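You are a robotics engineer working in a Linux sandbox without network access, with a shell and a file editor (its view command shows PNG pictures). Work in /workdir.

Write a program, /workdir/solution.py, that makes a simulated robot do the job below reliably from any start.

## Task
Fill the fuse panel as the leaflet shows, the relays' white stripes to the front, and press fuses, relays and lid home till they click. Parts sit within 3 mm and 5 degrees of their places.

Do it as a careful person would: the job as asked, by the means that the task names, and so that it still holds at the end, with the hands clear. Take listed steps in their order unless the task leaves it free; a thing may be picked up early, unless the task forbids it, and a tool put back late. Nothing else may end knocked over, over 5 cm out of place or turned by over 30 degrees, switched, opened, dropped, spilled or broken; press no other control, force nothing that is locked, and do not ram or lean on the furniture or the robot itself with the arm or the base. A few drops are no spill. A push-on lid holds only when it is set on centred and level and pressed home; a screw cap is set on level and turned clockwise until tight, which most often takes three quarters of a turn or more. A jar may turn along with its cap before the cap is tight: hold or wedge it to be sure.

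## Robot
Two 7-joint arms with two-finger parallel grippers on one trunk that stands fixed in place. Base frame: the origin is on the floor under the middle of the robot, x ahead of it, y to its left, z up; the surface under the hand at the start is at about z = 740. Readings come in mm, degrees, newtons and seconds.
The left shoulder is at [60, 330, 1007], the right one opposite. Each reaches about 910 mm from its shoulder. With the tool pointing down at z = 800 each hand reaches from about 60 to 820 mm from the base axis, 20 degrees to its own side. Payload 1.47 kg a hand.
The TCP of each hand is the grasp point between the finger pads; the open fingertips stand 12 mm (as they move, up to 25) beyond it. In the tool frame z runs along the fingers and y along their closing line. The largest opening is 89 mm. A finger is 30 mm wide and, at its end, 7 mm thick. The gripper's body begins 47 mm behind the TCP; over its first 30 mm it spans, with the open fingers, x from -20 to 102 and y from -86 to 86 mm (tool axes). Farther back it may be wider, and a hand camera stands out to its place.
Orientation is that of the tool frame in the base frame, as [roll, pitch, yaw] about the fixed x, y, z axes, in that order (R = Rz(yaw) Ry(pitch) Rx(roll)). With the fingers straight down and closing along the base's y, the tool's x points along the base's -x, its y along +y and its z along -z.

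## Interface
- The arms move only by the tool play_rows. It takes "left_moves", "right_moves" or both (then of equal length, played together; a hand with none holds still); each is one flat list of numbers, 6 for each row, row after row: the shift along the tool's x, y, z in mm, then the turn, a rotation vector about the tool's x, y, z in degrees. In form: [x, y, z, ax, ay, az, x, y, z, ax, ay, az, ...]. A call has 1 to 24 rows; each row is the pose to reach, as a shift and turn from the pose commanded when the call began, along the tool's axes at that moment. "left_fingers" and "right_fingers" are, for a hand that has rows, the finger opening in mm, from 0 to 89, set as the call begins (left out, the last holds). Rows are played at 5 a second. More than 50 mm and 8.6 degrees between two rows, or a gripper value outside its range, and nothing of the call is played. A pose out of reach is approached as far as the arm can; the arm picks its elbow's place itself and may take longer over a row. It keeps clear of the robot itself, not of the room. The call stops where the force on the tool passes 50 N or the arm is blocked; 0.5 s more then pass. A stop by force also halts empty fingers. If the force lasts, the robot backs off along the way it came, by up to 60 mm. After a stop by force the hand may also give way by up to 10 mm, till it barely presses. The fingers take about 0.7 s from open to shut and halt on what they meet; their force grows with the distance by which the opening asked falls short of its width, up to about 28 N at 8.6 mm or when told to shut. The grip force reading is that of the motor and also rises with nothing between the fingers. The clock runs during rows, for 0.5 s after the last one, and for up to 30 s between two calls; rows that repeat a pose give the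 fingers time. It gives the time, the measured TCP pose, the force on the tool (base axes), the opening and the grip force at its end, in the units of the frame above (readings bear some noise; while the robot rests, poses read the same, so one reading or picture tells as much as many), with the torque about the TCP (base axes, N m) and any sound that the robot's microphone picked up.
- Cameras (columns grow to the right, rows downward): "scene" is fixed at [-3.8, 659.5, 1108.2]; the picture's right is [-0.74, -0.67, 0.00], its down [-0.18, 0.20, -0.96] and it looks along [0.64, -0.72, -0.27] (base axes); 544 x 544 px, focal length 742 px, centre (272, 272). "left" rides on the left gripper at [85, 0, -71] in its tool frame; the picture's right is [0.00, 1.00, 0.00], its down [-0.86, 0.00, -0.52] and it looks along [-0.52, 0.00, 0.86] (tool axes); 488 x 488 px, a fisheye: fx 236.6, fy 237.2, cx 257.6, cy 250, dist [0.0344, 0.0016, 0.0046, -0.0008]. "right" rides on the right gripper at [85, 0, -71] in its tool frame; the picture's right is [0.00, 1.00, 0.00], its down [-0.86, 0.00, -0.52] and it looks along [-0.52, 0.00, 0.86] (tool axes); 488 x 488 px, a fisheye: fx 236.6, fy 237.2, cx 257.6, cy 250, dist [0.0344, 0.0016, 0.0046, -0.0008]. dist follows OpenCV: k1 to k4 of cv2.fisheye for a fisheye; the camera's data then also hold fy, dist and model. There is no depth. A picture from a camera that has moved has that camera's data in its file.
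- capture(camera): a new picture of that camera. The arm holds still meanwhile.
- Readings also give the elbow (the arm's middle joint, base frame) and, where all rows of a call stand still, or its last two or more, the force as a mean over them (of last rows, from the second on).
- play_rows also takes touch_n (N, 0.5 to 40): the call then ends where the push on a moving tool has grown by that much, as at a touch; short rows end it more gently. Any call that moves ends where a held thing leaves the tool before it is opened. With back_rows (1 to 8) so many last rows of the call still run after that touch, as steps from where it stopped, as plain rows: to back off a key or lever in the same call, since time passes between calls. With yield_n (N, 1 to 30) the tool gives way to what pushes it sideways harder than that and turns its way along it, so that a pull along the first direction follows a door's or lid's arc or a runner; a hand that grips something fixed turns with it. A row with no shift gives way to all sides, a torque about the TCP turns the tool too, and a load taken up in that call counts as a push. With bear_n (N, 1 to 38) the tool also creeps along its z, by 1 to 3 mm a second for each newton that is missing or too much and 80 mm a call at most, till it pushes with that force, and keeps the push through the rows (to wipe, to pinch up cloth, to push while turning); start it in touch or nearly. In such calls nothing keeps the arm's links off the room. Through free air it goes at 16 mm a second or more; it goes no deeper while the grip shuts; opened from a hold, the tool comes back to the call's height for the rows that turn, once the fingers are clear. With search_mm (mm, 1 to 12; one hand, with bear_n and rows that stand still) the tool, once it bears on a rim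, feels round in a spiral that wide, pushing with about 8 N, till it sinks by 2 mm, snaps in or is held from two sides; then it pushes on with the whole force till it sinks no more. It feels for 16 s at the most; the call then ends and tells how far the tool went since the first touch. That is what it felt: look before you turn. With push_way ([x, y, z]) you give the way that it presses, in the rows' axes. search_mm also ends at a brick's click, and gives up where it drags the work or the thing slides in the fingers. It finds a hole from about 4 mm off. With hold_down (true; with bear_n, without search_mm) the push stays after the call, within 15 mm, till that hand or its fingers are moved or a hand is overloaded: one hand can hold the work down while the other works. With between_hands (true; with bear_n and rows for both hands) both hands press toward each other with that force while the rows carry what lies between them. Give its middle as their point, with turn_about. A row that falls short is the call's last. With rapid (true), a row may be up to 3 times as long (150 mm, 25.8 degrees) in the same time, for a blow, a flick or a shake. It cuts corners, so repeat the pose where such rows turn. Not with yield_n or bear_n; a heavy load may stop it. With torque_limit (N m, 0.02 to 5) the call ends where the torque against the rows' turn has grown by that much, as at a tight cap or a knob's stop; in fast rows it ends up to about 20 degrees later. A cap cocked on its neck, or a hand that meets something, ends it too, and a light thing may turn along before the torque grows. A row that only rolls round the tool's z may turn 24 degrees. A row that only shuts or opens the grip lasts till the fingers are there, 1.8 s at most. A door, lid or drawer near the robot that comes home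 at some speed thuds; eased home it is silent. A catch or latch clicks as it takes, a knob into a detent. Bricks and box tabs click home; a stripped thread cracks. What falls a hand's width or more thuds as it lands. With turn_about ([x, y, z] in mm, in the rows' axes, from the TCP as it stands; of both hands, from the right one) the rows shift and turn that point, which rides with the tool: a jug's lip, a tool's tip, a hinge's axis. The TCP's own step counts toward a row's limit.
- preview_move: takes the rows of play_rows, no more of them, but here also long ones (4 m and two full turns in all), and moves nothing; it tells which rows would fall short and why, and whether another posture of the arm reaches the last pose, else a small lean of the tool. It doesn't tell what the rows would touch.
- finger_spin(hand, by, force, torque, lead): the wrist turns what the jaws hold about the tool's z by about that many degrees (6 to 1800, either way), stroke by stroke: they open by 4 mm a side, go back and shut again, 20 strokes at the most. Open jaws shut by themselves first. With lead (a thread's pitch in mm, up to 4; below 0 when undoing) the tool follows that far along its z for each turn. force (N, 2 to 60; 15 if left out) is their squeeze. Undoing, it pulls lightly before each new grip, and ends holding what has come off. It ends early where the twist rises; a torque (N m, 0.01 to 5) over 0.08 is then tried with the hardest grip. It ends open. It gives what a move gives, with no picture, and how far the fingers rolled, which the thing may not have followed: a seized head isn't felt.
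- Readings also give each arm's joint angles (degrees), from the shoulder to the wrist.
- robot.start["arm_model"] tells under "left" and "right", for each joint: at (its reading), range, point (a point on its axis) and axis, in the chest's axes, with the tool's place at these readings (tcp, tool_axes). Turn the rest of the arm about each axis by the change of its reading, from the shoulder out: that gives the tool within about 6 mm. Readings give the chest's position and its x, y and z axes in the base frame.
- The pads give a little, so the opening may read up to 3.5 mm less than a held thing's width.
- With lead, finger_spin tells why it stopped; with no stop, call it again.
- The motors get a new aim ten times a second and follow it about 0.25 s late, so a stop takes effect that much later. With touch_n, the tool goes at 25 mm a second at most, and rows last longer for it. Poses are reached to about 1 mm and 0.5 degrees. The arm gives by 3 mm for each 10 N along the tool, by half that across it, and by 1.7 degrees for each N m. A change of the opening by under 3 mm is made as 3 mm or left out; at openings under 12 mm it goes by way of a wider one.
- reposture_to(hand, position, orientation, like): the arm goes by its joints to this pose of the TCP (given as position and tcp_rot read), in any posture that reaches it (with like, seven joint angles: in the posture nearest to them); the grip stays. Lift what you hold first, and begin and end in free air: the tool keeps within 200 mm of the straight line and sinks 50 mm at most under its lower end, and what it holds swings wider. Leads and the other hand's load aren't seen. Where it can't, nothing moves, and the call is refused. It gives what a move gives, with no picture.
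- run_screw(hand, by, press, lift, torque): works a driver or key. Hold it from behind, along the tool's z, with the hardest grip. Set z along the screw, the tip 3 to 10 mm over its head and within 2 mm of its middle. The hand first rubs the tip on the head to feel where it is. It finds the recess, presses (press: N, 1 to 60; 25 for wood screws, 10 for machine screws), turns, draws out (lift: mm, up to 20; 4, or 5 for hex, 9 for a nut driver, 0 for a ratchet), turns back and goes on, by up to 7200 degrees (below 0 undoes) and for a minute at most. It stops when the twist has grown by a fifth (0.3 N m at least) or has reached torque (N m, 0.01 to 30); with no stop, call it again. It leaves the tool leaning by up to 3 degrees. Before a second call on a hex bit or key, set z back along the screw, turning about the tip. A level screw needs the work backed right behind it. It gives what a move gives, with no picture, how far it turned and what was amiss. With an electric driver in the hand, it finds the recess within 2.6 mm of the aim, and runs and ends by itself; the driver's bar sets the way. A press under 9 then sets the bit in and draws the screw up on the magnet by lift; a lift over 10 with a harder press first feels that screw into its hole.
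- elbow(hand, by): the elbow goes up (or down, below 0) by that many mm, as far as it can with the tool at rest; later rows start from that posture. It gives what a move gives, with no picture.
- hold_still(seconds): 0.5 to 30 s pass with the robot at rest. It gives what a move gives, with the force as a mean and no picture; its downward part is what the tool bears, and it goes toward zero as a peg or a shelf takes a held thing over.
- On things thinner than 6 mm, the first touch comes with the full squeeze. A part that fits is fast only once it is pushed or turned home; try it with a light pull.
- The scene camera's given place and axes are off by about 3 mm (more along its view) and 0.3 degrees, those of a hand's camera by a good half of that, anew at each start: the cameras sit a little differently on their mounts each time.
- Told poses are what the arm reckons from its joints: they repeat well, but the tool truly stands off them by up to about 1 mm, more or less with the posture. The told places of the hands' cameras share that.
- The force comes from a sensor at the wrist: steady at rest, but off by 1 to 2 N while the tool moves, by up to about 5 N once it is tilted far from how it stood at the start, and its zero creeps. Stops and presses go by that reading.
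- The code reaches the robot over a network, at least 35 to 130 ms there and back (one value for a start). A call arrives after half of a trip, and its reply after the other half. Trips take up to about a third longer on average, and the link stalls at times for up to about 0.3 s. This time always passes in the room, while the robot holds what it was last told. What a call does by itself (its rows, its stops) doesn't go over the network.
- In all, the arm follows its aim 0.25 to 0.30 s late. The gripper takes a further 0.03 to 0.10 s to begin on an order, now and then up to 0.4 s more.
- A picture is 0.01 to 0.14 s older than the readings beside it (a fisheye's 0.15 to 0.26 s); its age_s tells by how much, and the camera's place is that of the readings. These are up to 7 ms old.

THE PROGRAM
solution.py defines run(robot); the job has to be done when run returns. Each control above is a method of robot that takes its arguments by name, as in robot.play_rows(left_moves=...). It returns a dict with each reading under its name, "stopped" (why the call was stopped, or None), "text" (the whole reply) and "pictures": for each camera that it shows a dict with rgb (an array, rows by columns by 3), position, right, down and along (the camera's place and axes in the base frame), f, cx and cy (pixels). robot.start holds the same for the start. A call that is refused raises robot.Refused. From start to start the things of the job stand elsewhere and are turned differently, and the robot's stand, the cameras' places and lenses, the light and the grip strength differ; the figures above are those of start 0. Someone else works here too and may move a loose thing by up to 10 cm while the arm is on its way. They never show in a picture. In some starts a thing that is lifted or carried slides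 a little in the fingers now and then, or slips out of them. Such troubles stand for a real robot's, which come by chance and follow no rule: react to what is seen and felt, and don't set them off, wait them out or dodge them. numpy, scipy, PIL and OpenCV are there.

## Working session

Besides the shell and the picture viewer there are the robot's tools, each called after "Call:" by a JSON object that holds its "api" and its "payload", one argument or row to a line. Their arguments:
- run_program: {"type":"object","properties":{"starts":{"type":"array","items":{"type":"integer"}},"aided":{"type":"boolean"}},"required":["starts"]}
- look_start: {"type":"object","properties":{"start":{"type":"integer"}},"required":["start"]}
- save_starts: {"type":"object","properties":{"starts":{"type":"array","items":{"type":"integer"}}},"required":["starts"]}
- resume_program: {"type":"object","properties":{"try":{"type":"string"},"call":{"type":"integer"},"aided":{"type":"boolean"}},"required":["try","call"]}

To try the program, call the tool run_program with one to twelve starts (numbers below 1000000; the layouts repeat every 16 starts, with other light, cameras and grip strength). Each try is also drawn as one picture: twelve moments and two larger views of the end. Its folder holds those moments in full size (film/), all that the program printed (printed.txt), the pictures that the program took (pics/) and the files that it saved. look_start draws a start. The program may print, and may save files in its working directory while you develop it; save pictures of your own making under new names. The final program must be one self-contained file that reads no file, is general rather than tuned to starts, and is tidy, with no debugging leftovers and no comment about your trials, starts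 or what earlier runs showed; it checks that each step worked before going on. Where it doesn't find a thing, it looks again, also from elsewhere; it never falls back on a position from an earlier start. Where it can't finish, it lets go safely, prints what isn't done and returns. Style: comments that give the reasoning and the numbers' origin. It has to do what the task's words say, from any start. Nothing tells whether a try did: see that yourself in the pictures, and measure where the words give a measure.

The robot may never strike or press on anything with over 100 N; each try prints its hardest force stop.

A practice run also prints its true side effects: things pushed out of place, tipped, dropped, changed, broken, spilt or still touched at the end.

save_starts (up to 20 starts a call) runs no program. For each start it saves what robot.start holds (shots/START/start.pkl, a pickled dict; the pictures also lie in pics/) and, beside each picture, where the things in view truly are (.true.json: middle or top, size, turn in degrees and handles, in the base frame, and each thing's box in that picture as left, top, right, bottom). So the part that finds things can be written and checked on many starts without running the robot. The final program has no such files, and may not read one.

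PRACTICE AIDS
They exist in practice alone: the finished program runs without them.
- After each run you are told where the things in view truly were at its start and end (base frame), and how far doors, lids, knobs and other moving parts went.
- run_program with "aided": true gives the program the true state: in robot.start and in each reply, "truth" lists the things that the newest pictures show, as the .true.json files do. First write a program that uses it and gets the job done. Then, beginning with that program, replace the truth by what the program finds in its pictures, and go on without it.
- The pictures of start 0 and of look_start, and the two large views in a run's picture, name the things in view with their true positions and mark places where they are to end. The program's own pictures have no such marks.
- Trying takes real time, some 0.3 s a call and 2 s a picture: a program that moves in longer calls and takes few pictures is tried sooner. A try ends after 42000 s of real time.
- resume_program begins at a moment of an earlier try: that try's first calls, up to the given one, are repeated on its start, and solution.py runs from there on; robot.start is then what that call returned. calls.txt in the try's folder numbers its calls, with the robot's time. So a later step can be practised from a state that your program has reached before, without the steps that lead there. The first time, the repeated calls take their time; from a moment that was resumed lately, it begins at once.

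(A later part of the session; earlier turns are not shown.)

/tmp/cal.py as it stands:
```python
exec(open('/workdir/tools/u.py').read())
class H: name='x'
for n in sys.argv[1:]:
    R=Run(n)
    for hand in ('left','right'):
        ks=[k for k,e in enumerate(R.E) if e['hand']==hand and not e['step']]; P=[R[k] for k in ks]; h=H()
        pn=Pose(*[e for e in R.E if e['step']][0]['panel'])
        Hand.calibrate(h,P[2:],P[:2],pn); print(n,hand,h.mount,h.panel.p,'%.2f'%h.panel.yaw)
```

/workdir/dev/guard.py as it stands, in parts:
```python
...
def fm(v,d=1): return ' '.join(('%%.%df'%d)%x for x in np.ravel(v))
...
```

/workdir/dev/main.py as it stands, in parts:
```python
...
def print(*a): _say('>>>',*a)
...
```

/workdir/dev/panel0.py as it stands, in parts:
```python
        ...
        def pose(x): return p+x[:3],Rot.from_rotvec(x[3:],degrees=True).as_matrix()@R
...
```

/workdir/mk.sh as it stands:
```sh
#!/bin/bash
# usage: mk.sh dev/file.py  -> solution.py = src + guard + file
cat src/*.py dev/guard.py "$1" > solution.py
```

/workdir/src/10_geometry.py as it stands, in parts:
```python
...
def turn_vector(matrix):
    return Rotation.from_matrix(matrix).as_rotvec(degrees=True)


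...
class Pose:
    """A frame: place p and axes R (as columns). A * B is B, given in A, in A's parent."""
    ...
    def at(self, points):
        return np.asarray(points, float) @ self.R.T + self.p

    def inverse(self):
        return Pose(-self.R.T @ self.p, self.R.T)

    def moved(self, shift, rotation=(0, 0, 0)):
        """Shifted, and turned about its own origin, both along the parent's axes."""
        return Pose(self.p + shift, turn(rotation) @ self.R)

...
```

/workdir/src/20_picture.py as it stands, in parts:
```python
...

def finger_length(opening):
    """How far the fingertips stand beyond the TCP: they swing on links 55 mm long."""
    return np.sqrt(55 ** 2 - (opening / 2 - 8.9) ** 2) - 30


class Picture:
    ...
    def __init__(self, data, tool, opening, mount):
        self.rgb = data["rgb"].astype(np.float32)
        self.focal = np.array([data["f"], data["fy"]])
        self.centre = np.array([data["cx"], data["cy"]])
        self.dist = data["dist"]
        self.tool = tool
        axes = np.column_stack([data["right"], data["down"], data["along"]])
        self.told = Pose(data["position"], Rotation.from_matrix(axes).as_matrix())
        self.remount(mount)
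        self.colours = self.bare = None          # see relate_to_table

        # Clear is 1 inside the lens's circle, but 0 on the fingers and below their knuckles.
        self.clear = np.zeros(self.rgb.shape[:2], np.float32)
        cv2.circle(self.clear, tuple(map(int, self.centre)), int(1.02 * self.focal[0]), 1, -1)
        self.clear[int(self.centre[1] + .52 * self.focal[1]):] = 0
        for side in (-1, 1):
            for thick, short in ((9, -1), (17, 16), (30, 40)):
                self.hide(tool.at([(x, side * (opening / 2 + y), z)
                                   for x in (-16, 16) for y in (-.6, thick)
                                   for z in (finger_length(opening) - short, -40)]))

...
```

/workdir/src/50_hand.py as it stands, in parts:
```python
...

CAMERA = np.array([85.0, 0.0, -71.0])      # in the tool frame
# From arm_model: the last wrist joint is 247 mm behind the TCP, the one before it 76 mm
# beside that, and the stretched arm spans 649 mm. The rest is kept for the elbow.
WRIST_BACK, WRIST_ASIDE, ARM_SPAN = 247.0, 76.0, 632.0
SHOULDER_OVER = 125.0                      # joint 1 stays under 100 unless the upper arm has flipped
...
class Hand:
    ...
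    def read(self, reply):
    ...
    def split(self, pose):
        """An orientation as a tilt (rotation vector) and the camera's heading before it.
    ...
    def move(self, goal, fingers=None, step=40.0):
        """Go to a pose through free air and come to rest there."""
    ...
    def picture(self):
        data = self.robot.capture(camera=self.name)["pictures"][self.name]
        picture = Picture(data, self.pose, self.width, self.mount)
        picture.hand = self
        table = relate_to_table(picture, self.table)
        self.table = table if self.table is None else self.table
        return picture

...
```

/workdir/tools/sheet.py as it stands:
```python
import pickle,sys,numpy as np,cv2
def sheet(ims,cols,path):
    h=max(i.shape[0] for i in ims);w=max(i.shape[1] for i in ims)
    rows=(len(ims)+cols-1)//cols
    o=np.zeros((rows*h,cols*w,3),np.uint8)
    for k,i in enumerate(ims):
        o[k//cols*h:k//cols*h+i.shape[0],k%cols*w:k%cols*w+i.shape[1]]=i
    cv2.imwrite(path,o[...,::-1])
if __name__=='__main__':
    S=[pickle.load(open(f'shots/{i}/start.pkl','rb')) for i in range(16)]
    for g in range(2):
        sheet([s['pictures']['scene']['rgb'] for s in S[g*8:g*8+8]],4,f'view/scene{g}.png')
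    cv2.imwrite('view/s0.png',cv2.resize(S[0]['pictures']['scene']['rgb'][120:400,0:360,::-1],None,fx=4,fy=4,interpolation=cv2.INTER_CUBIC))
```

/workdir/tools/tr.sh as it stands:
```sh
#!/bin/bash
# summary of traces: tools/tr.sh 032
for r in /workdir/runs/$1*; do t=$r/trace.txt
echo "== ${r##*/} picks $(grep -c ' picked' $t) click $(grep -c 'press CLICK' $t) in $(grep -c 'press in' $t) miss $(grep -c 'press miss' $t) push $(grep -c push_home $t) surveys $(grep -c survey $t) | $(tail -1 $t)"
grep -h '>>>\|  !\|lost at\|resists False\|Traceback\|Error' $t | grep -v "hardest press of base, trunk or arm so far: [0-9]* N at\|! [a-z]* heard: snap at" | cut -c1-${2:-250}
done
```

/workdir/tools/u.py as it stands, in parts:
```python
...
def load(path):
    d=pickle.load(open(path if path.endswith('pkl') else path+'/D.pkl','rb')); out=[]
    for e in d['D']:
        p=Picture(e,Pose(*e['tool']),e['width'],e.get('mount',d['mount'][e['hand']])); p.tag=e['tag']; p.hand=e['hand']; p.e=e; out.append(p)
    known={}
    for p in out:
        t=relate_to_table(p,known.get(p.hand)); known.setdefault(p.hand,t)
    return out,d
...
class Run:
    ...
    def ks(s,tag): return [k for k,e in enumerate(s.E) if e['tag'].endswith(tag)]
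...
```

View /workdir/view/m.png

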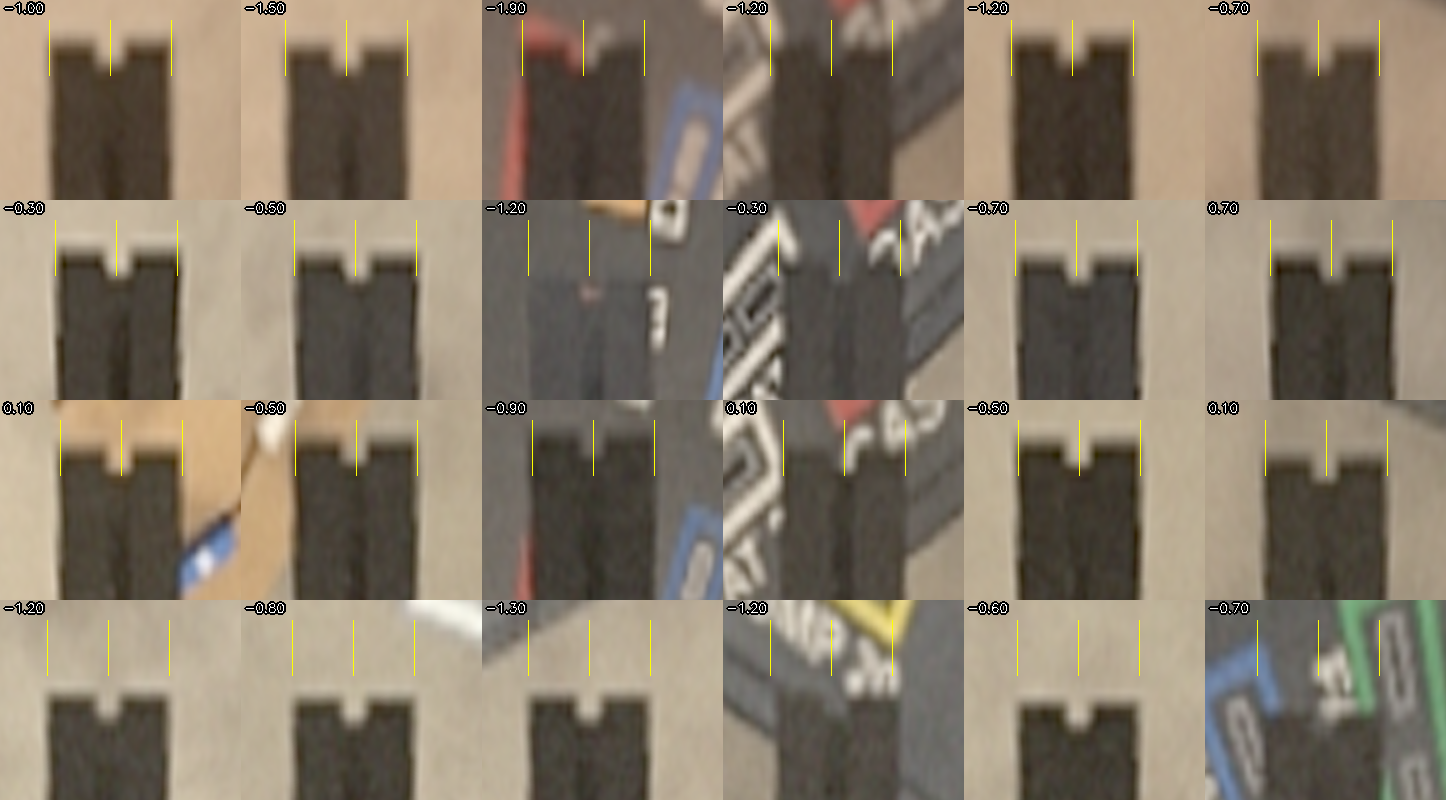

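```bash
cd /workdir && cat > /tmp/fc3.py <<'EOF'
exec(open('/workdir/tools/u.py').read())
for n,hand in (('032_start9','left'),('032_start3','left')):
    R=Run(n); ks=[k for k,e in enumerate(R.E) if e['hand']==hand]
    by={}
    for k in ks:
        e=R.E[k]; tool=Pose(*e['tool']); told=Pose(e['position'],Rotation.from_matrix(np.column_stack([e['right'],e['down'],e['along']])).as_matrix())
        rel=tool.inverse()*told
        if k==ks[0]: print(rel.R.round(4))
        by.setdefault(e['tag'].split('>')[-1],[]).append(rel)
    allr=[r for v in by.values() for r in v]; Rm=Rotation.from_matrix([r.R for r in allr]).mean().as_matrix(); print(Rm.round(4),np.mean([r.p for r in allr],0))
    for t,v in by.items():
        a=np.array([[*(r.p-[85,0,-71]),*turn_vector(r.R@Rm.T)] for r in v]); print(n,t,len(v),'mean',a.mean(0),'std',a.std(0),'max',abs(a).max(0))
        if t=='prepare': print(a)
EOF
python3 /tmp/fc3.py; cat runs/032_start9/pics/*.json 2>/dev/null | head -c 900; ls runs/032_start9/pics | head -5
```

```text
[[-0.   -0.86 -0.52]
 [ 1.   -0.    0.  ]
 [-0.   -0.52  0.86]]
[[-0.   -0.86 -0.52]
 [ 1.   -0.    0.  ]
 [-0.   -0.52  0.86]] [ 85.58  -0.97 -70.03]
032_start9 survey 2 mean [ 0.63 -1.11  0.85 -0.01  0.04  0.  ] std [0.27 0.13 0.07 0.01 0.01 0.03] max [0.89 1.24 0.92 0.01 0.05 0.03]
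032_start9 prepare 4 mean [ 0.21 -1.02  0.53  0.01  0.06 -0.  ] std [0.44 0.68 0.31 0.05 0.02 0.05] max [0.78 1.74 0.92 0.08 0.08 0.08]
[[-0.46 -1.74  0.16  0.08  0.08 -0.02]
 [ 0.24 -0.99  0.92 -0.02  0.04 -0.06]
 [ 0.27 -1.41  0.74 -0.04  0.07 -0.01]
 [ 0.78  0.07  0.32  0.03  0.04  0.08]]
032_start9 inspect 29 mean [ 0.59 -1.01  0.94  0.   -0.01  0.  ] std [0.2  0.23 0.18 0.03 0.03 0.03] max [0.96 1.58 1.37 0.06 0.06 0.05]
032_start9 pick 8 mean [ 0.32 -1.17  0.91 -0.01  0.01 -0.  ] std [0.19 0.18 0.12 0.03 0.03 0.02] max [0.7  1.39 1.06 0.05 0.05 0.04]
032_start9 measure 8 mean [ 0.82 -0.86  1.22 -0.02 -0.01  0.01] std [0.23 0.14 0.21 0.03 0.03 0.03] max [1.08 1.19 1.63 0.05 0.04 0.04]
032_start9 seat 8 mean [ 0.73 -0.7   1.13  0.02 -0.01 -0.01] std [0.26 0.17 0.28 0.04 0.04 0.03] max [1.12 0.94 1.55 0.07 0.07 0.06]
[[-0.   -0.86 -0.52]
 [ 1.   -0.   -0.  ]
 [ 0.   -0.52  0.86]]
[[-0.   -0.86 -0.52]
 [ 1.   -0.   -0.  ]
 [ 0.   -0.52  0.86]] [ 85.35   1.31 -69.98]
032_start3 survey 2 mean [ 0.51  1.13  1.28  0.04  0.   -0.01] std [0.39 0.33 0.01 0.01 0.03 0.04] max [0.9  1.46 1.29 0.05 0.03 0.05]
032_start3 prepare 4 mean [ 0.59  0.97  1.03 -0.01  0.01 -0.02] std [0.47 0.48 0.2  0.04 0.03 0.03] max [1.15 1.48 1.32 0.06 0.03 0.04]
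[[ 1.15  0.27  1.32 -0.06  0.03 -0.02]
 [ 0.39  1.34  1.08  0.02  0.   -0.04]
 [ 0.89  0.77  0.92 -0.03  0.03 -0.04]
 [-0.07  1.48  0.79  0.03 -0.03  0.03]]
032_start3 inspect 29 mean [ 0.66  1.26  1.07 -0.01 -0.01 -0.  ] std [0.24 0.25 0.13 0.02 0.03 0.03] max [1.11 1.97 1.35 0.06 0.05 0.06]
032_start3 pick 12 mean [-0.31  1.34  0.94  0.    0.01  0.  ] std [0.18 0.18 0.17 0.03 0.04 0.03] max [0.8  1.69 1.27 0.08 0.06 0.06]
032_start3 measure 10 mean [0.26 1.45 0.93 0.   0.01 0.01] std [0.25 0.09 0.31 0.02 0.04 0.03] max [0.72 1.59 1.46 0.06 0.07 0.04]
032_start3 seat 10 mean [ 0.18  1.43  1.    0.   -0.01  0.  ] std [0.16 0.12 0.13 0.04 0.03 0.03] max [0.47 1.57 1.27 0.06 0.04 0.06]
{"position": [335.7, 195.4, 1103.1], "right": [0.0038, 1.0, 0.0018], "down": [0.857, -0.0041, 0.5153], "along": [0.5153, -0.0004, -0.857], "f": 236.6, "cx": 257.6, "cy": 250.0, "fy": 237.2, "dist": [0.0344, 0.0016, 0.0046, -0.0008], "model": "fisheye", "age_s": 0.235}{"position": [287.7, -120.7, 1142.6], "right": [0.0026, 1.0, 0.0005], "down": [0.8561, -0.0025, 0.5169], "along": [0.5169, -0.0009, -0.8561], "f": 236.6, "cx": 257.6, "cy": 250.0, "fy": 237.2, "dist": [0.0344, 0.0016, 0.0046, -0.0008], "model": "fisheye", "age_s": 0.211}{"position": [494.4, 583.0, 1498.8], "right": [-0.9876, -0.1573, 0.0], "down": [-0.1105, 0.6938, -0.7116], "along": [0.1119, -0.7028, -0.7025], "f": 622.6, "cx": 272.0, "cy": 272.0, "age_s": 0.053}{"position": [610.3, -449.8, 1070.4], "right": [-0.2113, -0.9775, 0.0021], "down": [-0.9442, 0.2047, 0.2579], "along": [-0.2525, 0.0525, -0.9662], "f": 236.6, "cx":000_left.json
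000_left.png
000_right.json
000_right.png
000_scene.json
```

```bash
cd /workdir && cat > dev/settle.py <<'EOF'

def run(robot):
    h=Hand(robot,'left')
    d=robot.start['pictures']['left']; print('start rel',fm(h.pose.inverse().at(d['position']),2))
    for shift in ([100,-150,-150],[0,120,0],[80,0,0],[0,0,-30]):
        goal=h.pose.moved(shift); h.move(goal); a=h.pose
        r=robot.capture(camera='left'); d=r['pictures']['left']
        print(shift,'off',fm(a.p-goal.p,2),'rel',fm(a.inverse().at(d['position']),2),'keys',[k for k in r if 'right' not in k][:14] if shift[0]==100 else '')
        if 'left_position' in r: h.read(r); print('   capture off',fm(h.pose.p-goal.p,2),'rel',fm(h.pose.inverse().at(d['position']),2))
        for _ in range(2):
            h.read(robot.hold_still(seconds=.5)); d=robot.capture(camera='left')['pictures']['left']; print('   later off',fm(h.pose.p-goal.p,2),'rel',fm(h.pose.inverse().at(d['position']),2))
EOF
./mk.sh dev/settle.py
```

```text
(no output)
```

Call:
{"api": "run_program", "payload": {
  "starts": [9],
  "aided": true
}}

```text
start 9: the program ran to its end; ended at 16 s after 24 calls; force stops 0; side effects: none; picture: runs/033_start9/film.png
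truly, at the start (base frame, mm): grey relay middle [523.0, -346.0, 754.0], turned 27.0 degrees; black relay middle [608.0, -476.0, 754.0], turned -123.0 degrees; green relay middle [637.0, -342.0, 754.0], turned 85.0 degrees; green maxi fuse middle [742.0, 162.0, 764.0], turned -89.0 degrees; blue maxi fuse middle [740.0, 222.0, 764.0], turned -89.0 degrees; red blade fuse middle [647.0, 152.0, 757.0], turned -121.0 degrees; orange blade fuse middle [585.0, 135.0, 757.0], turned -121.0 degrees; yellow blade fuse middle [599.0, 73.0, 757.0], turned -121.0 degrees; blue blade fuse middle [633.0, 214.0, 757.0], turned -121.0 degrees; blue blade fuse middle [623.0, 112.0, 757.0], turned -121.0 degrees; white blade fuse middle [562.0, 96.0, 757.0], turned -121.0 degrees; red blade fuse middle [609.0, 175.0, 757.0], turned -121.0 degrees; yellow blade fuse middle [671.0, 191.0, 757.0], turned -121.0 degrees; panel lid middle [768.0, -441.0, 772.0], turned -106.0 degrees; long fuse holder middle [616.0, 143.0, 747.0], turned -121.0 degrees; short fuse holder middle [741.0, 192.0, 750.0], turned -89.0 degrees
truly, at the end (base frame, mm): grey relay middle [523.0, -346.0, 754.0], turned 27.0 degrees; black relay middle [608.0, -476.0, 754.0], turned -123.0 degrees; green relay middle [637.0, -342.0, 754.0], turned 85.0 degrees; green maxi fuse middle [742.0, 162.0, 764.0], turned -89.0 degrees; blue maxi fuse middle [740.0, 222.0, 764.0], turned -89.0 degrees; red blade fuse middle [647.0, 152.0, 757.0], turned -121.0 degrees; orange blade fuse middle [585.0, 135.0, 757.0], turned -121.0 degrees; yellow blade fuse middle [599.0, 73.0, 757.0], turned -121.0 degrees; blue blade fuse middle [633.0, 214.0, 757.0], turned -121.0 degrees; blue blade fuse middle [623.0, 112.0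, 757.0], turned -121.0 degrees; white blade fuse middle [562.0, 96.0, 757.0], turned -121.0 degrees; red blade fuse middle [609.0, 175.0, 757.0], turned -121.0 degrees; yellow blade fuse middle [671.0, 191.0, 757.0], turned -121.0 degrees; panel lid middle [768.0, -441.0, 772.0], turned -106.0 degrees; long fuse holder middle [616.0, 143.0, 747.0], turned -121.0 degrees; short fuse holder middle [741.0, 192.0, 750.0], turned -89.0 degrees
start rel 84.22 0.68 -70.25
[100, -150, -150] off -0.10 -0.40 0.20 rel 84.23 0.93 -69.85 keys ['stopped', 'text', 'taken', 'truth', 'pictures']
   later off -0.20 -0.10 0.30 rel 84.12 0.73 -69.95
   later off -0.20 -0.10 0.20 rel 84.13 0.73 -70.05
[0, 120, 0] off -0.10 0.60 -0.20 rel 84.33 0.83 -70.35 keys 
   later off 0.00 0.20 0.10 rel 84.23 0.93 -70.15
   later off 0.00 0.20 0.10 rel 84.23 0.93 -70.15
[80, 0, 0] off 0.10 0.20 0.10 rel 84.13 0.83 -70.35 keys 
   later off -0.10 0.00 -0.30 rel 84.23 0.93 -70.35
   later off -0.10 0.00 -0.30 rel 84.23 0.93 -70.35
[0, 0, -30] off -0.30 0.20 0.00 rel 83.62 0.58 -70.45 keys 
   later off -0.30 0.10 0.30 rel 83.63 0.63 -70.35
   later off -0.30 0.10 0.30 rel 83.63 0.63 -70.35
```

```bash
cd /workdir && cat > /tmp/rel.py <<'EOF'
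exec(open('/workdir/tools/u.py').read())
A=[]
for f in glob.glob('/workdir/shots/*/start.pkl'):
    s=pickle.load(open(f,'rb'))
    for h in ('left','right'):
        t=Pose(s[h+'_position'],Rotation.from_euler('xyz',s[h+'_tcp_rot'],degrees=True).as_matrix()); d=s['pictures'][h]
        A.append([*t.inverse().at(d['position']),*(t.R.T@d['along']),*(t.R.T@d['right']),d['f'],d['cx'],d['cy']])
A=np.array(A); np.set_printoptions(precision=3); print(len(A)); print(A.mean(0)); print(A.std(0)); print(A.min(0)); print(A.max(0))
EOF
python3 /tmp/rel.py
```

```text
32
[ 84.869  -0.03  -71.055  -0.517   0.      0.856  -0.      1.     -0.    236.6   257.6   250.   ]
[0.801 0.807 0.923 0.001 0.001 0.001 0.001 0.    0.001 0.    0.    0.   ]
[ 83.6    -1.4   -72.3    -0.52   -0.002   0.854  -0.002   1.     -0.002 236.6   257.6   250.   ]
[ 86.378   1.3   -69.949  -0.516   0.002   0.857   0.003   1.      0.001 236.6   257.6   250.   ]
```

```bash
cd /workdir && python3 - <<'EOF'
def sub(f,a,b):
    s=open(f).read(); assert s.count(a)==1,(f,a,s.count(a)); open(f,'w').write(s.replace(a,b))
sub('src/50_hand.py','''CAMERA = np.array([85.0, 0.0, -71.0])      # in the tool frame
''','')
sub('src/20_picture.py','''def finger_length(opening):''','''CAMERA = np.array([85.0, 0.0, -71.0])      # in the tool frame


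def finger_length(opening):''')
sub('src/20_picture.py','''        self.told = Pose(data["position"], Rotation.from_matrix(axes).as_matrix())
''','''        # The camera's told place is a mm off the tool's; only a rigid pair can be calibrated.
        self.told = Pose(tool.at(CAMERA), Rotation.from_matrix(axes).as_matrix())
''')
sub('src/50_hand.py','''        data = self.robot.capture''','''        # A picture is 0.2 s old, and the arm still creeps by half a mm after a move.
        self.read(self.robot.hold_still(seconds=.5))
        data = self.robot.capture''')
EOF
python3 /tmp/cal.py 032_start0 032_start3 032_start5 032_start9; ./mk.sh dev/main.py; python3 -c "import ast;ast.parse(open('/workdir/solution.py').read())"
```

```text
032_start0 left [-1.09  1.13  3.66  0.01 -0.21  0.01] [639.4  -29.75 776.  ] -90.02
032_start0 right [ 1.02 -0.   -1.44  0.04 -0.19  0.11] [639.64 -30.6  776.  ] -90.30
032_start3 left [-0.41  0.96  1.14 -0.04 -0.26 -0.17] [689.88 -30.   776.  ] -90.00
032_start3 right [-1.49  2.37  2.77  0.01 -0.36 -0.01] [689.7  -29.71 776.  ] -90.09
032_start5 left [-0.51  1.63 -0.03 -0.05 -0.06  0.04] [689.12 -30.21 776.  ] -89.91
032_start5 right [ 2.39  1.68  2.68  0.16 -0.42  0.05] [690.27 -30.13 776.  ] -90.12
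032_start9 left [-0.37 -0.89 -0.26 -0.05 -0.11 -0.17] [ 688.85 -129.12  776.  ] -89.89
032_start9 right [-0.13 -1.05  2.69 -0.02 -0.07  0.02] [ 690.39 -130.83  776.  ] -89.95
```

Call:
{"api": "run_program", "payload": {
  "starts": [1,2,4,6,7,8],
  "aided": true
}}

```text
start 1: the program ran to its end; ended at 1021 s after 905 calls; force stops 0; side effects: none; picture: runs/034_start1/film.png
truly, at the start (base frame, mm): grey relay middle [599.0, -334.0, 759.0], turned -123.0 degrees; black relay middle [536.0, -332.0, 759.0], turned -117.0 degrees; green relay middle [570.0, -230.0, 754.0], turned -92.0 degrees; green maxi fuse middle [730.0, 88.0, 764.0], turned -88.0 degrees; blue maxi fuse middle [728.0, 148.0, 764.0], turned -88.0 degrees; red blade fuse middle [615.0, 206.0, 757.0], turned -61.0 degrees; orange blade fuse middle [600.0, 144.0, 757.0], turned -61.0 degrees; yellow blade fuse middle [660.0, 126.0, 757.0], turned -61.0 degrees; blue blade fuse middle [554.0, 224.0, 757.0], turned -61.0 degrees; blue blade fuse middle [638.0, 166.0, 757.0], turned -61.0 degrees; white blade fuse middle [622.0, 104.0, 757.0], turned -61.0 degrees; red blade fuse middle [577.0, 184.0, 757.0], turned -61.0 degrees; yellow blade fuse middle [593.0, 246.0, 757.0], turned -61.0 degrees; panel lid middle [781.0, -336.0, 772.0], turned -109.0 degrees; long fuse holder middle [607.0, 175.0, 747.0], turned -61.0 degrees
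truly, at the end (base frame, mm): grey relay middle [720.0, -14.0, 784.0], turned -89.0 degrees; black relay middle [720.0, -80.0, 785.0], turned -89.0 degrees; green relay middle [720.0, -146.0, 784.0], turned -90.0 degrees; green maxi fuse middle [678.0, -155.0, 781.0], turned -90.0 degrees; blue maxi fuse middle [651.0, -155.0, 781.0], turned -90.0 degrees; red blade fuse middle [651.0, -65.0, 779.0], turned -90.0 degrees; orange blade fuse middle [678.0, -31.0, 779.0], turned -90.0 degrees; yellow blade fuse middle [678.0, -65.0, 779.0], turned -90.0 degrees; blue blade fuse middle [651.0, 3.0, 779.0], turned -90.0 degrees; blue blade fuse middle [678.0, -99.0, 779.0], turned -90.0 degrees; white blade fuse middle [651.0, -31.0, 779.0], turned -90.0 degrees; red blade fuse middle [678.0, 3.0, 779.0], turned -90.0 degrees; yellow blade fuse middle [651.0, -99.0, 780.0], turned -90.0 degrees; panel lid middle [690.0, -80.0, 796.0], turned -90.0 degrees; long fuse holder middle [607.0, 175.0, 747.0], turned -61.0 degrees; short fuse holder middle [729.0, 118.0, 750.0], turned -88.0 degrees

start 2: the program ran to its end; ended at 1161 s after 1009 calls; force stops 6, the hardest at 70 N; side effects: none; picture: runs/034_start2/film.png
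truly, at the start (base frame, mm): grey relay middle [470.0, -318.0, 759.0], turned -123.0 degrees; black relay middle [479.0, -491.0, 754.0], turned -87.0 degrees; green relay middle [489.0, -405.0, 759.0], turned -125.0 degrees; green maxi fuse middle [799.0, 34.0, 764.0], turned -61.0 degrees; blue maxi fuse middle [770.0, 86.0, 764.0], turned -61.0 degrees; red blade fuse middle [540.0, 35.0, 757.0], turned -118.0 degrees; orange blade fuse middle [480.0, 15.0, 757.0], turned -118.0 degrees; yellow blade fuse middle [497.0, -46.0, 757.0], turned -118.0 degrees; blue blade fuse middle [523.0, 96.0, 757.0], turned -118.0 degrees; blue blade fuse middle [518.0, -5.0, 757.0], turned -118.0 degrees; white blade fuse middle [458.0, -25.0, 757.0], turned -118.0 degrees; red blade fuse middle [501.0, 56.0, 757.0], turned -118.0 degrees; yellow blade fuse middle [562.0, 76.0, 757.0], turned -118.0 degrees; panel lid middle [658.0, -505.0, 772.0], turned -98.0 degrees; long fuse holder middle [510.0, 25.0, 747.0], turned -118.0 degrees; short fuse holder middle [784.0, 60.0, 750.0], turned -61.0 degrees
truly, at the end (base frame, mm): grey relay middle [670.0, -114.0, 785.0], turned -90.0 degrees; orange blade fuse middle [628.0, -131.0, 779.0], turned -90.0 degrees; blue blade fuse middle [601.0, -97.0, 779.0], turned -90.0 degrees; white blade fuse middle [601.0, -131.0, 779.0], turned -90.0 degrees; red blade fuse middle [628.0, -97.0, 779.0], turned -90.0 degrees; yellow blade fuse middle [601.0, -199.0, 780.0], turned -90.0 degrees; panel lid middle [640.0, -180.0, 796.0], turned -90.0 degrees; long fuse holder middle [510.0, 25.0, 747.0], turned -118.0 degrees

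start 4: the program ran to its end; ended at 63 s after 40 calls; force stops 0; side effects: none; picture: runs/034_start4/film.png
truly, at the start (base frame, mm): grey relay middle [582.0, -183.0, 759.0], turned -61.0 degrees; black relay middle [468.0, -255.0, 759.0], turned -125.0 degrees; green relay middle [595.0, -285.0, 754.0], turned 146.0 degrees; green maxi fuse middle [754.0, 206.0, 764.0], turned -99.0 degrees; blue maxi fuse middle [764.0, 265.0, 764.0], turned -99.0 degrees; red blade fuse middle [576.0, 199.0, 757.0], turned -58.0 degrees; orange blade fuse middle [563.0, 137.0, 757.0], turned -58.0 degrees; yellow blade fuse middle [625.0, 121.0, 757.0], turned -58.0 degrees; blue blade fuse middle [514.0, 215.0, 757.0], turned -58.0 degrees; blue blade fuse middle [600.0, 160.0, 757.0], turned -58.0 degrees; white blade fuse middle [587.0, 98.0, 757.0], turned -58.0 degrees; red blade fuse middle [539.0, 176.0, 757.0], turned -58.0 degrees; yellow blade fuse middle [552.0, 238.0, 757.0], turned -58.0 degrees; panel lid middle [719.0, -295.0, 772.0], turned -81.0 degrees; long fuse holder middle [569.0, 168.0, 747.0], turned -58.0 degrees
truly, at the end (base frame, mm): grey relay middle [582.0, -183.0, 759.0], turned -61.0 degrees; black relay middle [468.0, -255.0, 759.0], turned -125.0 degrees; green relay middle [595.0, -285.0, 754.0], turned 146.0 degrees; green maxi fuse middle [754.0, 206.0, 764.0], turned -99.0 degrees; blue maxi fuse middle [764.0, 265.0, 764.0], turned -99.0 degrees; red blade fuse middle [576.0, 199.0, 757.0], turned -58.0 degrees; orange blade fuse middle [563.0, 137.0, 757.0], turned -58.0 degrees; yellow blade fuse middle [625.0, 121.0, 757.0], turned -58.0 degrees; blue blade fuse middle [514.0, 215.0, 757.0],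 turned -58.0 degrees; blue blade fuse middle [600.0, 160.0, 757.0], turned -58.0 degrees; white blade fuse middle [587.0, 98.0, 757.0], turned -58.0 degrees; red blade fuse middle [539.0, 176.0, 757.0], turned -58.0 degrees; yellow blade fuse middle [552.0, 238.0, 757.0], turned -58.0 degrees; panel lid middle [719.0, -295.0, 772.0], turned -81.0 degrees; long fuse holder middle [569.0, 168.0, 747.0], turned -58.0 degrees; short fuse holder middle [759.0, 236.0, 750.0], turned -99.0 degrees

start 6: the program ran to its end; ended at 1007 s after 885 calls; force stops 4, the hardest at 50 N; side effects: none; picture: runs/034_start6/film.png
truly, at the start (base frame, mm): grey relay middle [500.0, -255.0, 759.0], turned -96.0 degrees; black relay middle [547.0, -418.0, 759.0], turned -121.0 degrees; green relay middle [422.0, -202.0, 759.0], turned -57.0 degrees; green maxi fuse middle [797.0, 173.0, 764.0], turned -105.0 degrees; blue maxi fuse middle [812.0, 231.0, 764.0], turned -105.0 degrees; red blade fuse middle [593.0, 216.0, 757.0], turned -59.0 degrees; orange blade fuse middle [579.0, 154.0, 757.0], turned -59.0 degrees; yellow blade fuse middle [640.0, 137.0, 757.0], turned -59.0 degrees; blue blade fuse middle [532.0, 233.0, 757.0], turned -59.0 degrees; blue blade fuse middle [617.0, 176.0, 757.0], turned -59.0 degrees; white blade fuse middle [602.0, 114.0, 757.0], turned -59.0 degrees; red blade fuse middle [555.0, 193.0, 757.0], turned -59.0 degrees; yellow blade fuse middle [570.0, 255.0, 757.0], turned -59.0 degrees; panel lid middle [714.0, -343.0, 772.0], turned -95.0 degrees; long fuse holder middle [586.0, 185.0, 747.0], turned -59.0 degrees
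truly, at the end (base frame, mm): grey relay middle [670.0, -14.0, 784.0], turned -90.0 degrees; black relay middle [670.0, -80.0, 784.0], turned -90.0 degrees; green relay middle [670.0, -146.0, 785.0], turned -90.0 degrees; green maxi fuse middle [628.0, -155.0, 782.0], turned -90.0 degrees; blue maxi fuse middle [601.0, -155.0, 782.0], turned -90.0 degrees; red blade fuse middle [601.0, -65.0, 780.0], turned -90.0 degrees; orange blade fuse middle [628.0, -31.0, 779.0], turned -90.0 degrees; yellow blade fuse middle [628.0, -65.0, 779.0], turned -90.0 degrees; blue blade fuse middle [628.0, -99.0, 779.0], turned -90.0 degrees; blue blade fuse middle [601.0, 3.0, 779.0], turned -90.0 degrees; white blade fuse middle [601.0, -31.0, 780.0], turned -90.0 degrees; red blade fuse middle [628.0, 3.0, 779.0], turned -90.0 degrees; yellow blade fuse middle [601.0, -99.0, 779.0], turned -90.0 degrees; panel lid middle [640.0, -80.0, 796.0], turned -90.0 degrees; long fuse holder middle [586.0, 185.0, 747.0], turned -59.0 degrees

start 7: the program ran to its end; ended at 1174 s after 1052 calls; force stops 3, the hardest at 58 N; side effects: none; picture: runs/034_start7/film.png
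truly, at the start (base frame, mm): grey relay middle [432.0, -293.0, 759.0], turned -121.0 degrees; black relay middle [473.0, -384.0, 754.0], turned -116.0 degrees; green relay middle [489.0, -200.0, 759.0], turned -79.0 degrees; green maxi fuse middle [644.0, 152.0, 764.0], turned -127.0 degrees; blue maxi fuse middle [680.0, 200.0, 764.0], turned -127.0 degrees; red blade fuse middle [528.0, 258.0, 757.0], turned -104.0 degrees; orange blade fuse middle [474.0, 224.0, 757.0], turned -104.0 degrees; yellow blade fuse middle [505.0, 169.0, 757.0], turned -104.0 degrees; blue blade fuse middle [497.0, 314.0, 757.0], turned -104.0 degrees; blue blade fuse middle [517.0, 214.0, 757.0], turned -104.0 degrees; white blade fuse middle [463.0, 180.0, 757.0], turned -104.0 degrees; red blade fuse middle [486.0, 269.0, 757.0], turned -104.0 degrees; yellow blade fuse middle [540.0, 303.0, 757.0], turned -104.0 degrees; panel lid middle [652.0, -334.0, 772.0], turned -98.0 degrees; long fuse holder middle [501.0, 241.0, 747.0], turned -104.0 degrees; short fuse holder middle [662.0, 176.0, 750.0], turned -127.0 degrees
truly, at the end (base frame, mm): grey relay middle [670.0, 36.0, 785.0], turned -90.0 degrees; black relay middle [670.0, -30.0, 784.0], turned -90.0 degrees; green relay middle [670.0, -96.0, 784.0], turned -90.0 degrees; green maxi fuse middle [628.0, -105.0, 781.0], turned -90.0 degrees; blue maxi fuse middle [601.0, -105.0, 781.0], turned -90.0 degrees; red blade fuse middle [601.0, -15.0, 779.0], turned -90.0 degrees; orange blade fuse middle [628.0, 19.0, 779.0], turned -90.0 degrees; yellow blade fuse middle [628.0, -15.0, 779.0], turned -90.0 degrees; blue blade fuse middle [628.0, -49.0, 779.0], turned -90.0 degrees; blue blade fuse middle [601.0, 53.0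, 779.0], turned -90.0 degrees; white blade fuse middle [601.0, 19.0, 779.0], turned -90.0 degrees; red blade fuse middle [628.0, 53.0, 779.0], turned -90.0 degrees; yellow blade fuse middle [601.0, -49.0, 780.0], turned -90.0 degrees; panel lid middle [640.0, -30.0, 796.0], turned -90.0 degrees; long fuse holder middle [501.0, 241.0, 747.0], turned -104.0 degrees; short fuse holder middle [662.0, 176.0, 750.0], turned -127.0 degrees

start 8: the program ran to its end; ended at 920 s after 820 calls; force stops 1, the hardest at 50 N; side effects: none; picture: runs/034_start8/film.png
truly, at the start (base frame, mm): grey relay middle [517.0, -383.0, 759.0], turned -66.0 degrees; black relay middle [455.0, -486.0, 759.0], turned -122.0 degrees; green relay middle [549.0, -308.0, 759.0], turned -107.0 degrees; green maxi fuse middle [736.0, 68.0, 764.0], turned -76.0 degrees; blue maxi fuse middle [721.0, 126.0, 764.0], turned -76.0 degrees; red blade fuse middle [535.0, 163.0, 757.0], turned -83.0 degrees; orange blade fuse middle [497.0, 112.0, 757.0], turned -83.0 degrees; yellow blade fuse middle [546.0, 72.0, 757.0], turned -83.0 degrees; blue blade fuse middle [485.0, 204.0, 757.0], turned -83.0 degrees; blue blade fuse middle [541.0, 118.0, 757.0], turned -83.0 degrees; white blade fuse middle [503.0, 67.0, 757.0], turned -83.0 degrees; red blade fuse middle [491.0, 158.0, 757.0], turned -83.0 degrees; yellow blade fuse middle [529.0, 209.0, 757.0], turned -83.0 degrees; panel lid middle [699.0, -419.0, 772.0], turned -119.0 degrees; long fuse holder middle [516.0, 138.0, 747.0], turned -83.0 degrees; short fuse holder middle [728.0, 97.0, 750.0], turned -76.0 degrees
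truly, at the end (base frame, mm): grey relay middle [670.0, -64.0, 784.0], turned -90.0 degrees; black relay middle [670.0, -130.0, 784.0], turned -90.0 degrees; green relay middle [670.0, -196.0, 784.0], turned -90.0 degrees; green maxi fuse middle [628.0, -205.0, 781.0], turned -90.0 degrees; blue maxi fuse middle [601.0, -205.0, 781.0], turned -90.0 degrees; red blade fuse middle [601.0, -115.0, 779.0], turned -90.0 degrees; orange blade fuse middle [628.0, -81.0, 779.0], turned -90.0 degrees; yellow blade fuse middle [601.0, -149.0, 779.0], turned -90.0 degrees; blue blade fuse middle [628.0, -149.0, 779.0], turned -90.0 degrees; blue blade fuse middle [601.0, -47.0, 779.0], turned -90.0 degrees; white blade fuse middle [601.0, -81.0, 779.0], turned -90.0 degrees; red blade fuse middle [628.0, -47.0, 779.0], turned -90.0 degrees; yellow blade fuse middle [628.0, -115.0, 779.0], turned -90.0 degrees; panel lid middle [640.0, -130.0, 796.0], turned -90.0 degrees; long fuse holder middle [516.0, 138.0, 747.0], turned -83.0 degrees
```

```bash
cd /workdir; tools/tr.sh 034 220; cat runs/034_start4/trace.txt | cut -c1-250; grep -h '   #' runs/034*/trace.txt | cut -c1-200
```

```text
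== 034_start1 picks 16 click 14 in 1 miss 1 push 1 surveys 1 | [905 1021s] end real 1008 pictures 95 step ('lid', 'black', 0, 0)
== 034_start2 picks 16 click 14 in 2 miss 2 push 2 surveys 1 | [1009 1161s] end real 1157 pictures 109 step ('lid', 'black', 0, 0)
[161 202s]    ! left stopped in row 21 (right hand): the force on the tool passed its limit at 70 N (the readings are from after the stop) (hand on the other arm); the commanded pose is now the measured one at 422 -336 8
[161 202s] >>> black relay: the left hand was stopped: stopped in row 21 (right hand): the force on the tool passed its limit at 70 N (the readings are from after the stop) (hand on the other arm); the commanded pose is 
[162 203s]    ! left stopped in row 3 (right hand): the force on the tool passed its limit at 63 N (the readings are from after the stop) (hand on the other arm); the commanded pose is now the measured one at 427 -364 86
[162 203s] >>> black relay: the left hand was stopped: stopped in row 3 (right hand): the force on the tool passed its limit at 63 N (the readings are from after the stop) (hand on the other arm); the commanded pose is n
[163 204s]    ! left stopped in row 3 (left hand): the force on the tool passed its limit at 58 N (the readings are from after the stop) (hand on the other arm); the commanded pose is now the measured one at 428 -392 865
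[163 204s] >>> black relay: the left hand was stopped: stopped in row 3 (left hand): the force on the tool passed its limit at 58 N (the readings are from after the stop) (hand on the other arm); the commanded pose is no
[166 208s]    ! left stopped in row 2 (left hand): the force on the tool passed its limit at 52 N (the readings are from after the stop) (hand on the other arm); the commanded pose is now the measured one at 408 -406 865
[166 208s] >>> black relay: the left hand was stopped: stopped in row 2 (left hand): the force on the tool passed its limit at 52 N (the readings are from after the stop) (hand on the other arm); the commanded pose is no
== 034_start4 picks 0 click 0 in 0 miss 0 push 0 surveys 1 | [40 63s] end real 38 pictures 7 step None
[34 50s] >>> Stopped: the left camera does not make out the panel. Not fitted: grey relay, black relay, green relay, green maxi, blue maxi, red blade, orange blade, yellow blade, blue blade, blue blade, white blade, red 
== 034_start6 picks 14 click 14 in 2 miss 0 push 2 surveys 1 | [885 1007s] end real 1009 pictures 90 step ('lid', 'black', 0, 0)
== 034_start7 picks 15 click 14 in 4 miss 5 push 6 surveys 1 | [1052 1174s] end real 1185 pictures 105 step ('lid', 'black', 0, 0)
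[538 620s] >>> orange blade: it is no longer where it was seen
== 034_start8 picks 14 click 14 in 1 miss 1 push 1 surveys 1 | [820 920s] end real 926 pictures 83 step ('lid', 'black', 0, 0)
[0 0s] survey 0
[34 50s] >>> Stopped: the left camera does not make out the panel. Not fitted: grey relay, black relay, green relay, green maxi, blue maxi, red blade, orange blade, yellow blade, blue blade, blue blade, white blade, red blade, yellow blade, black lid
[40 63s] end real 38 pictures 7 step None
[161 202s]    # stops so far: 1, the hardest at 70 N ['<genexpr>', 'inspect', 'look', 'travel', 'move']
[430 498s]    # stops so far: 1, the hardest at 50 N ['g', 'install', 'seat', 'g', 'press']
[736 832s]    # stops so far: 1, the hardest at 50 N ['seat', 'g', 'push_home', 'g', 'press']
[813 912s]    # stops so far: 2, the hardest at 58 N ['seat', 'g', 'push_home', 'g', 'press']
[433 494s]    # stops so far: 1, the hardest at 50 N ['g', 'install', 'seat', 'g', 'press']
```

```bash
cd /workdir && sed -n '/===== relay black/,/===== relay green/p' runs/034_start2/trace.txt | cut -c1-200 | grep -v '>>>'; for s in 6 7 8; do grep -B1 -A5 '   #' runs/034_start$s/trace.txt | cut -c1-220; echo; done; grep -B3 -A6 'no longer' runs/034_start7/trace.txt | cut -c1-200
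```

```text
[125 147s] ===== relay black 0 30.3
[138 161s] examine [24, 25, 26] 479 -488 (1.9 1.7) sure 1.00 at 479.3 -492.0 754.1 yaw -178 tilt 90 | err 0.3 -1.0 0.1 yaw -87.0 tilt 90
[151 180s] picked #29 right lean 5 head 92 (2.4) w 27.9 at 479.4 -491.5 753.7 yaw -177 tilt 90 | err 1.4 -0.5 -28.3 yaw -96.0 tilt 90 q -31 13 9 131 4 39 -118
[158 194s] put down 430 -470 lean 5 head 9 q -29 -8 8 146 6 37 -35
[161 202s]    # stops so far: 1, the hardest at 70 N ['<genexpr>', 'inspect', 'look', 'travel', 'move']
[161 202s]    ! left stopped in row 21 (right hand): the force on the tool passed its limit at 70 N (the readings are from after the stop) (hand on the other arm); the commanded pose is now the measur
[162 203s]    ! left stopped in row 3 (right hand): the force on the tool passed its limit at 63 N (the readings are from after the stop) (hand on the other arm); the commanded pose is now the measure
[163 204s]    ! left stopped in row 3 (left hand): the force on the tool passed its limit at 58 N (the readings are from after the stop) (hand on the other arm); the commanded pose is now the measured
[166 208s]    ! left stopped in row 2 (left hand): the force on the tool passed its limit at 52 N (the readings are from after the stop) (hand on the other arm); the commanded pose is now the measured
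[184 225s] examine [30, 31, 32] 428 -470 (1.9 1.7) sure 0.93 at 424.4 -469.4 753.3 yaw 99 tilt 90 | err 0.4 0.6 -0.7 yaw -171.0 tilt 90
[202 253s] picked #35 right lean -30 head 9 (2.4) w 27.9 at 424.4 -470.6 753.6 yaw 99 tilt 90 | err 1.4 -1.6 -28.4 yaw 50.0 tilt 90 q -25 24 12 114 -16 71 -12
[209 267s] put down 535 -505 lean 60 head 10 q -36 5 5 144 117 40 -148
[224 286s] examine [36, 37, 38] 535 -506 (2.0 1.6) sure 1.00 at 534.7 -505.4 758.4 yaw -171 tilt 0 | err 0.7 -0.4 -0.6 yaw -170.0 tilt 0
[231 299s] picked #39 right lean 10 head -81 (2.6) w 27.9 at 534.4 -505.7 758.4 yaw -170 tilt 0 | err -0.6 0.3 -28.6 yaw -171.0 tilt 1 q -3 18 -15 124 -8 34 71
[235 304s] measure #40 (2.4) tip moved 0.5 -0.1 0.3 turn -0.1 0.8 0.1 at 491.0 -180.5 834.6 yaw -91 tilt 1 | err 0.0 -0.5 -1.4 yaw -90.0 tilt 1
[239 309s]   panel #41 ('0.2 0.0 0.4', np.float64(-0.02))
[265 330s] press CLICK xy 0.2 0.0 | 7.7/3 7.3/5 6.8/7 6.4/8 6.0/9 4.7/12 4.1/17 3.4/22 -1.4/21 2.9/25 side 2.7 drift 1.2 true 670 -180 784 t1
[267 333s] ===== relay green 66 30.3
[408 479s]   panel #52 ('0.2 -0.0 -0.1', np.float64(0.0))
[430 498s]    # stops so far: 1, the hardest at 50 N ['g', 'install', 'seat', 'g', 'press']
[430 498s] press CLICK xy -0.1 -0.4 | 6.4/3 6.0/4 5.8/4 5.3/8 5.3/8 5.0/12 4.7/18 4.3/24 2.0/25 side 3.5 drift 1.3 true 628 -31 779 t0
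[432 501s] ===== blade yellow -15 -11.5
[441 510s] examine [53, 54] 642 133 (2.4 1.9) sure 1.00 at 641.3 136.5 756.0 yaw -60 tilt 0 | err 1.3 -0.5 -1.0 yaw -59.0 tilt 0
[449 524s] picked #55 left lean 10 head 31 (2.6) w 19.1 at 640.6 136.5 755.9 yaw -59 tilt 0 | err -0.4 0.5 -29.1 yaw -59.0 tilt 0 q 62 49 -52 96 38 50 29
[453 529s] measure #56 (2.4) tip moved 0.1 0.0 0.1 turn -0.0 0.7 0.0 at 488.8 -63.7 833.4 yaw -90 tilt 1 | err 0.8 -0.7 -0.6 yaw -91.0 tilt 1

[713 812s] push_home
[736 832s]    # stops so far: 1, the hardest at 50 N ['seat', 'g', 'push_home', 'g', 'press']
[736 832s] press CLICK xy 0.5 0.0 | 3.5/3 3.5/4 3.5/6 3.5/8 3.5/10 3.4/14 3.2/20 2.9/26 2.7/29 side 2.2 drift 1.8 true 628 -49 779 t1
[737 834s] ===== blade blue -83 -38.5
[746 844s] examine [82, 83] 515 210 (2.3 1.7) sure 1.00 at 516.3 213.9 756.4 yaw -104 tilt 0 | err -0.7 -0.1 -0.6 yaw -104.0 tilt 0
[754 857s] picked #84 left lean 10 head -13 (2.7) w 19.1 at 515.7 214.2 756.4 yaw -104 tilt 0 | err -1.3 0.2 -27.6 yaw -104.0 tilt 0 q 71 19 -55 135 32 28 -23
[758 861s] measure #85 (2.5) tip moved -0.2 0.0 0.1 turn -0.0 0.3 0.0 at 488.7 53.3 832.6 yaw -90 tilt 0 | err -1.3 0.3 -0.4 yaw -91.0 tilt 0
--
[791 893s] push_home
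[813 912s]    # stops so far: 2, the hardest at 58 N ['seat', 'g', 'push_home', 'g', 'press']
[813 912s] press CLICK xy 0.6 -0.1 | 3.9/3 4.3/6 4.3/7 4.2/10 4.2/11 4.1/16 3.9/23 3.4/30 3.4/31 side 2.6 drift 1.8 true 601 53 779 t0
[814 914s] ===== blade white -49 -38.5
[821 921s] examine [87, 88] 462 182 (2.4 1.5) sure 1.00 at 462.1 180.2 757.0 yaw -104 tilt 0 | err -0.9 0.2 -0.0 yaw -104.0 tilt 0
[829 935s] picked #89 left lean 10 head -14 (1.5) w 19.1 at 461.7 180.2 757.0 yaw -105 tilt 0 | err -1.3 0.2 -28.0 yaw -104.0 tilt 0 q 88 10 -65 144 20 23 -8
[833 939s] measure #90 (2.3) tip moved 0.8 0.0 0.2 turn -0.0 -0.1 0.0 at 489.8 19.7 833.2 yaw -90 tilt 0 | err -0.2 0.7 0.2 yaw -90.0 tilt 0

[408 473s]   panel #49 ('0.3 -0.0 0.1', np.float64(-0.03))
[433 494s]    # stops so far: 1, the hardest at 50 N ['g', 'install', 'seat', 'g', 'press']
[433 494s] press CLICK xy -0.5 0.3 | 6.4/2 5.6/4 5.2/5 5.1/6 5.0/8 4.8/11 4.3/15 3.8/21 2.3/22 2.1/26 side 3.8 drift 0.6 true 628 -81 779 t2
[435 497s] ===== blade yellow -15 -11.5
[444 507s] examine [50, 51] 528 212 (2.2 1.4) sure 1.00 at 529.1 209.5 756.8 yaw -84 tilt 0 | err 0.1 0.5 -0.2 yaw -83.0 tilt 0
[452 520s] picked #52 left lean 10 head 6 (2.5) w 19.2 at 528.8 209.3 756.7 yaw -83 tilt 0 | err 0.8 0.3 -28.3 yaw -83.0 tilt 0 q 13 12 2 133 -9 26 29
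[456 525s] measure #53 (2.4) tip moved 0.3 -0.0 0.2 turn 0.1 -0.1 -0.1 at 488.7 -115.2 833.7 yaw -90 tilt 0 | err -0.3 -0.2 -0.3 yaw -90.0 tilt 0

[512 590s] examine [55, 56] 506 168 (1.2 1.0) sure 0.00 at 505.0 169.5 757.6 yaw -104 tilt 0 | err 31.0 -54.5 0.6 yaw -104.0 tilt 0
[520 598s] examine [57, 58] 473 217 (1.3 0.8) sure 0.28 at 473.4 224.7 756.4 yaw -104 tilt 0 | err -0.6 0.7 -0.6 yaw -104.0 tilt 0
[533 612s] examine [60, 61] 471 223 (1.5 1.0) sure 0.72 at 473.3 224.6 756.7 yaw -104 tilt 0 | err -0.7 0.6 -0.3 yaw -104.0 tilt 0
[538 620s] >>> orange blade: it is no longer where it was seen
[547 630s] examine [63, 64] 472 220 (2.0 1.4) sure 0.44 at 473.3 224.6 756.5 yaw -105 tilt 0 | err -0.7 0.6 -0.5 yaw -104.0 tilt 0
[557 641s] examine [65, 66] 502 168 (1.2 0.9) sure 0.00 at 504.9 169.4 757.0 yaw -105 tilt 0 | err 30.9 -54.6 -0.0 yaw -104.0 tilt 0
[565 649s] examine [67, 68] 473 221 (1.5 1.0) sure 0.70 at 473.6 224.6 756.7 yaw -104 tilt 0 | err -0.4 0.6 -0.3 yaw -104.0 tilt 0
[573 662s] picked #69 left lean 10 head -14 (2.1) w 19.1 at 473.3 225.1 756.7 yaw -104 tilt 0 | err -0.7 1.1 -28.3 yaw -104.0 tilt 0 q 53 5 -38 145 8 21 -6
[577 667s] measure #70 (2.3) tip moved 0.2 -0.0 0.1 turn 0.0 -0.4 -0.0 at 489.2 19.1 833.5 yaw -90 tilt 0 | err -0.8 0.1 -0.5 yaw -90.0 tilt 0
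[581 672s]   panel #71 ('0.1 -0.2 0.5', np.float64(-0.1))
```

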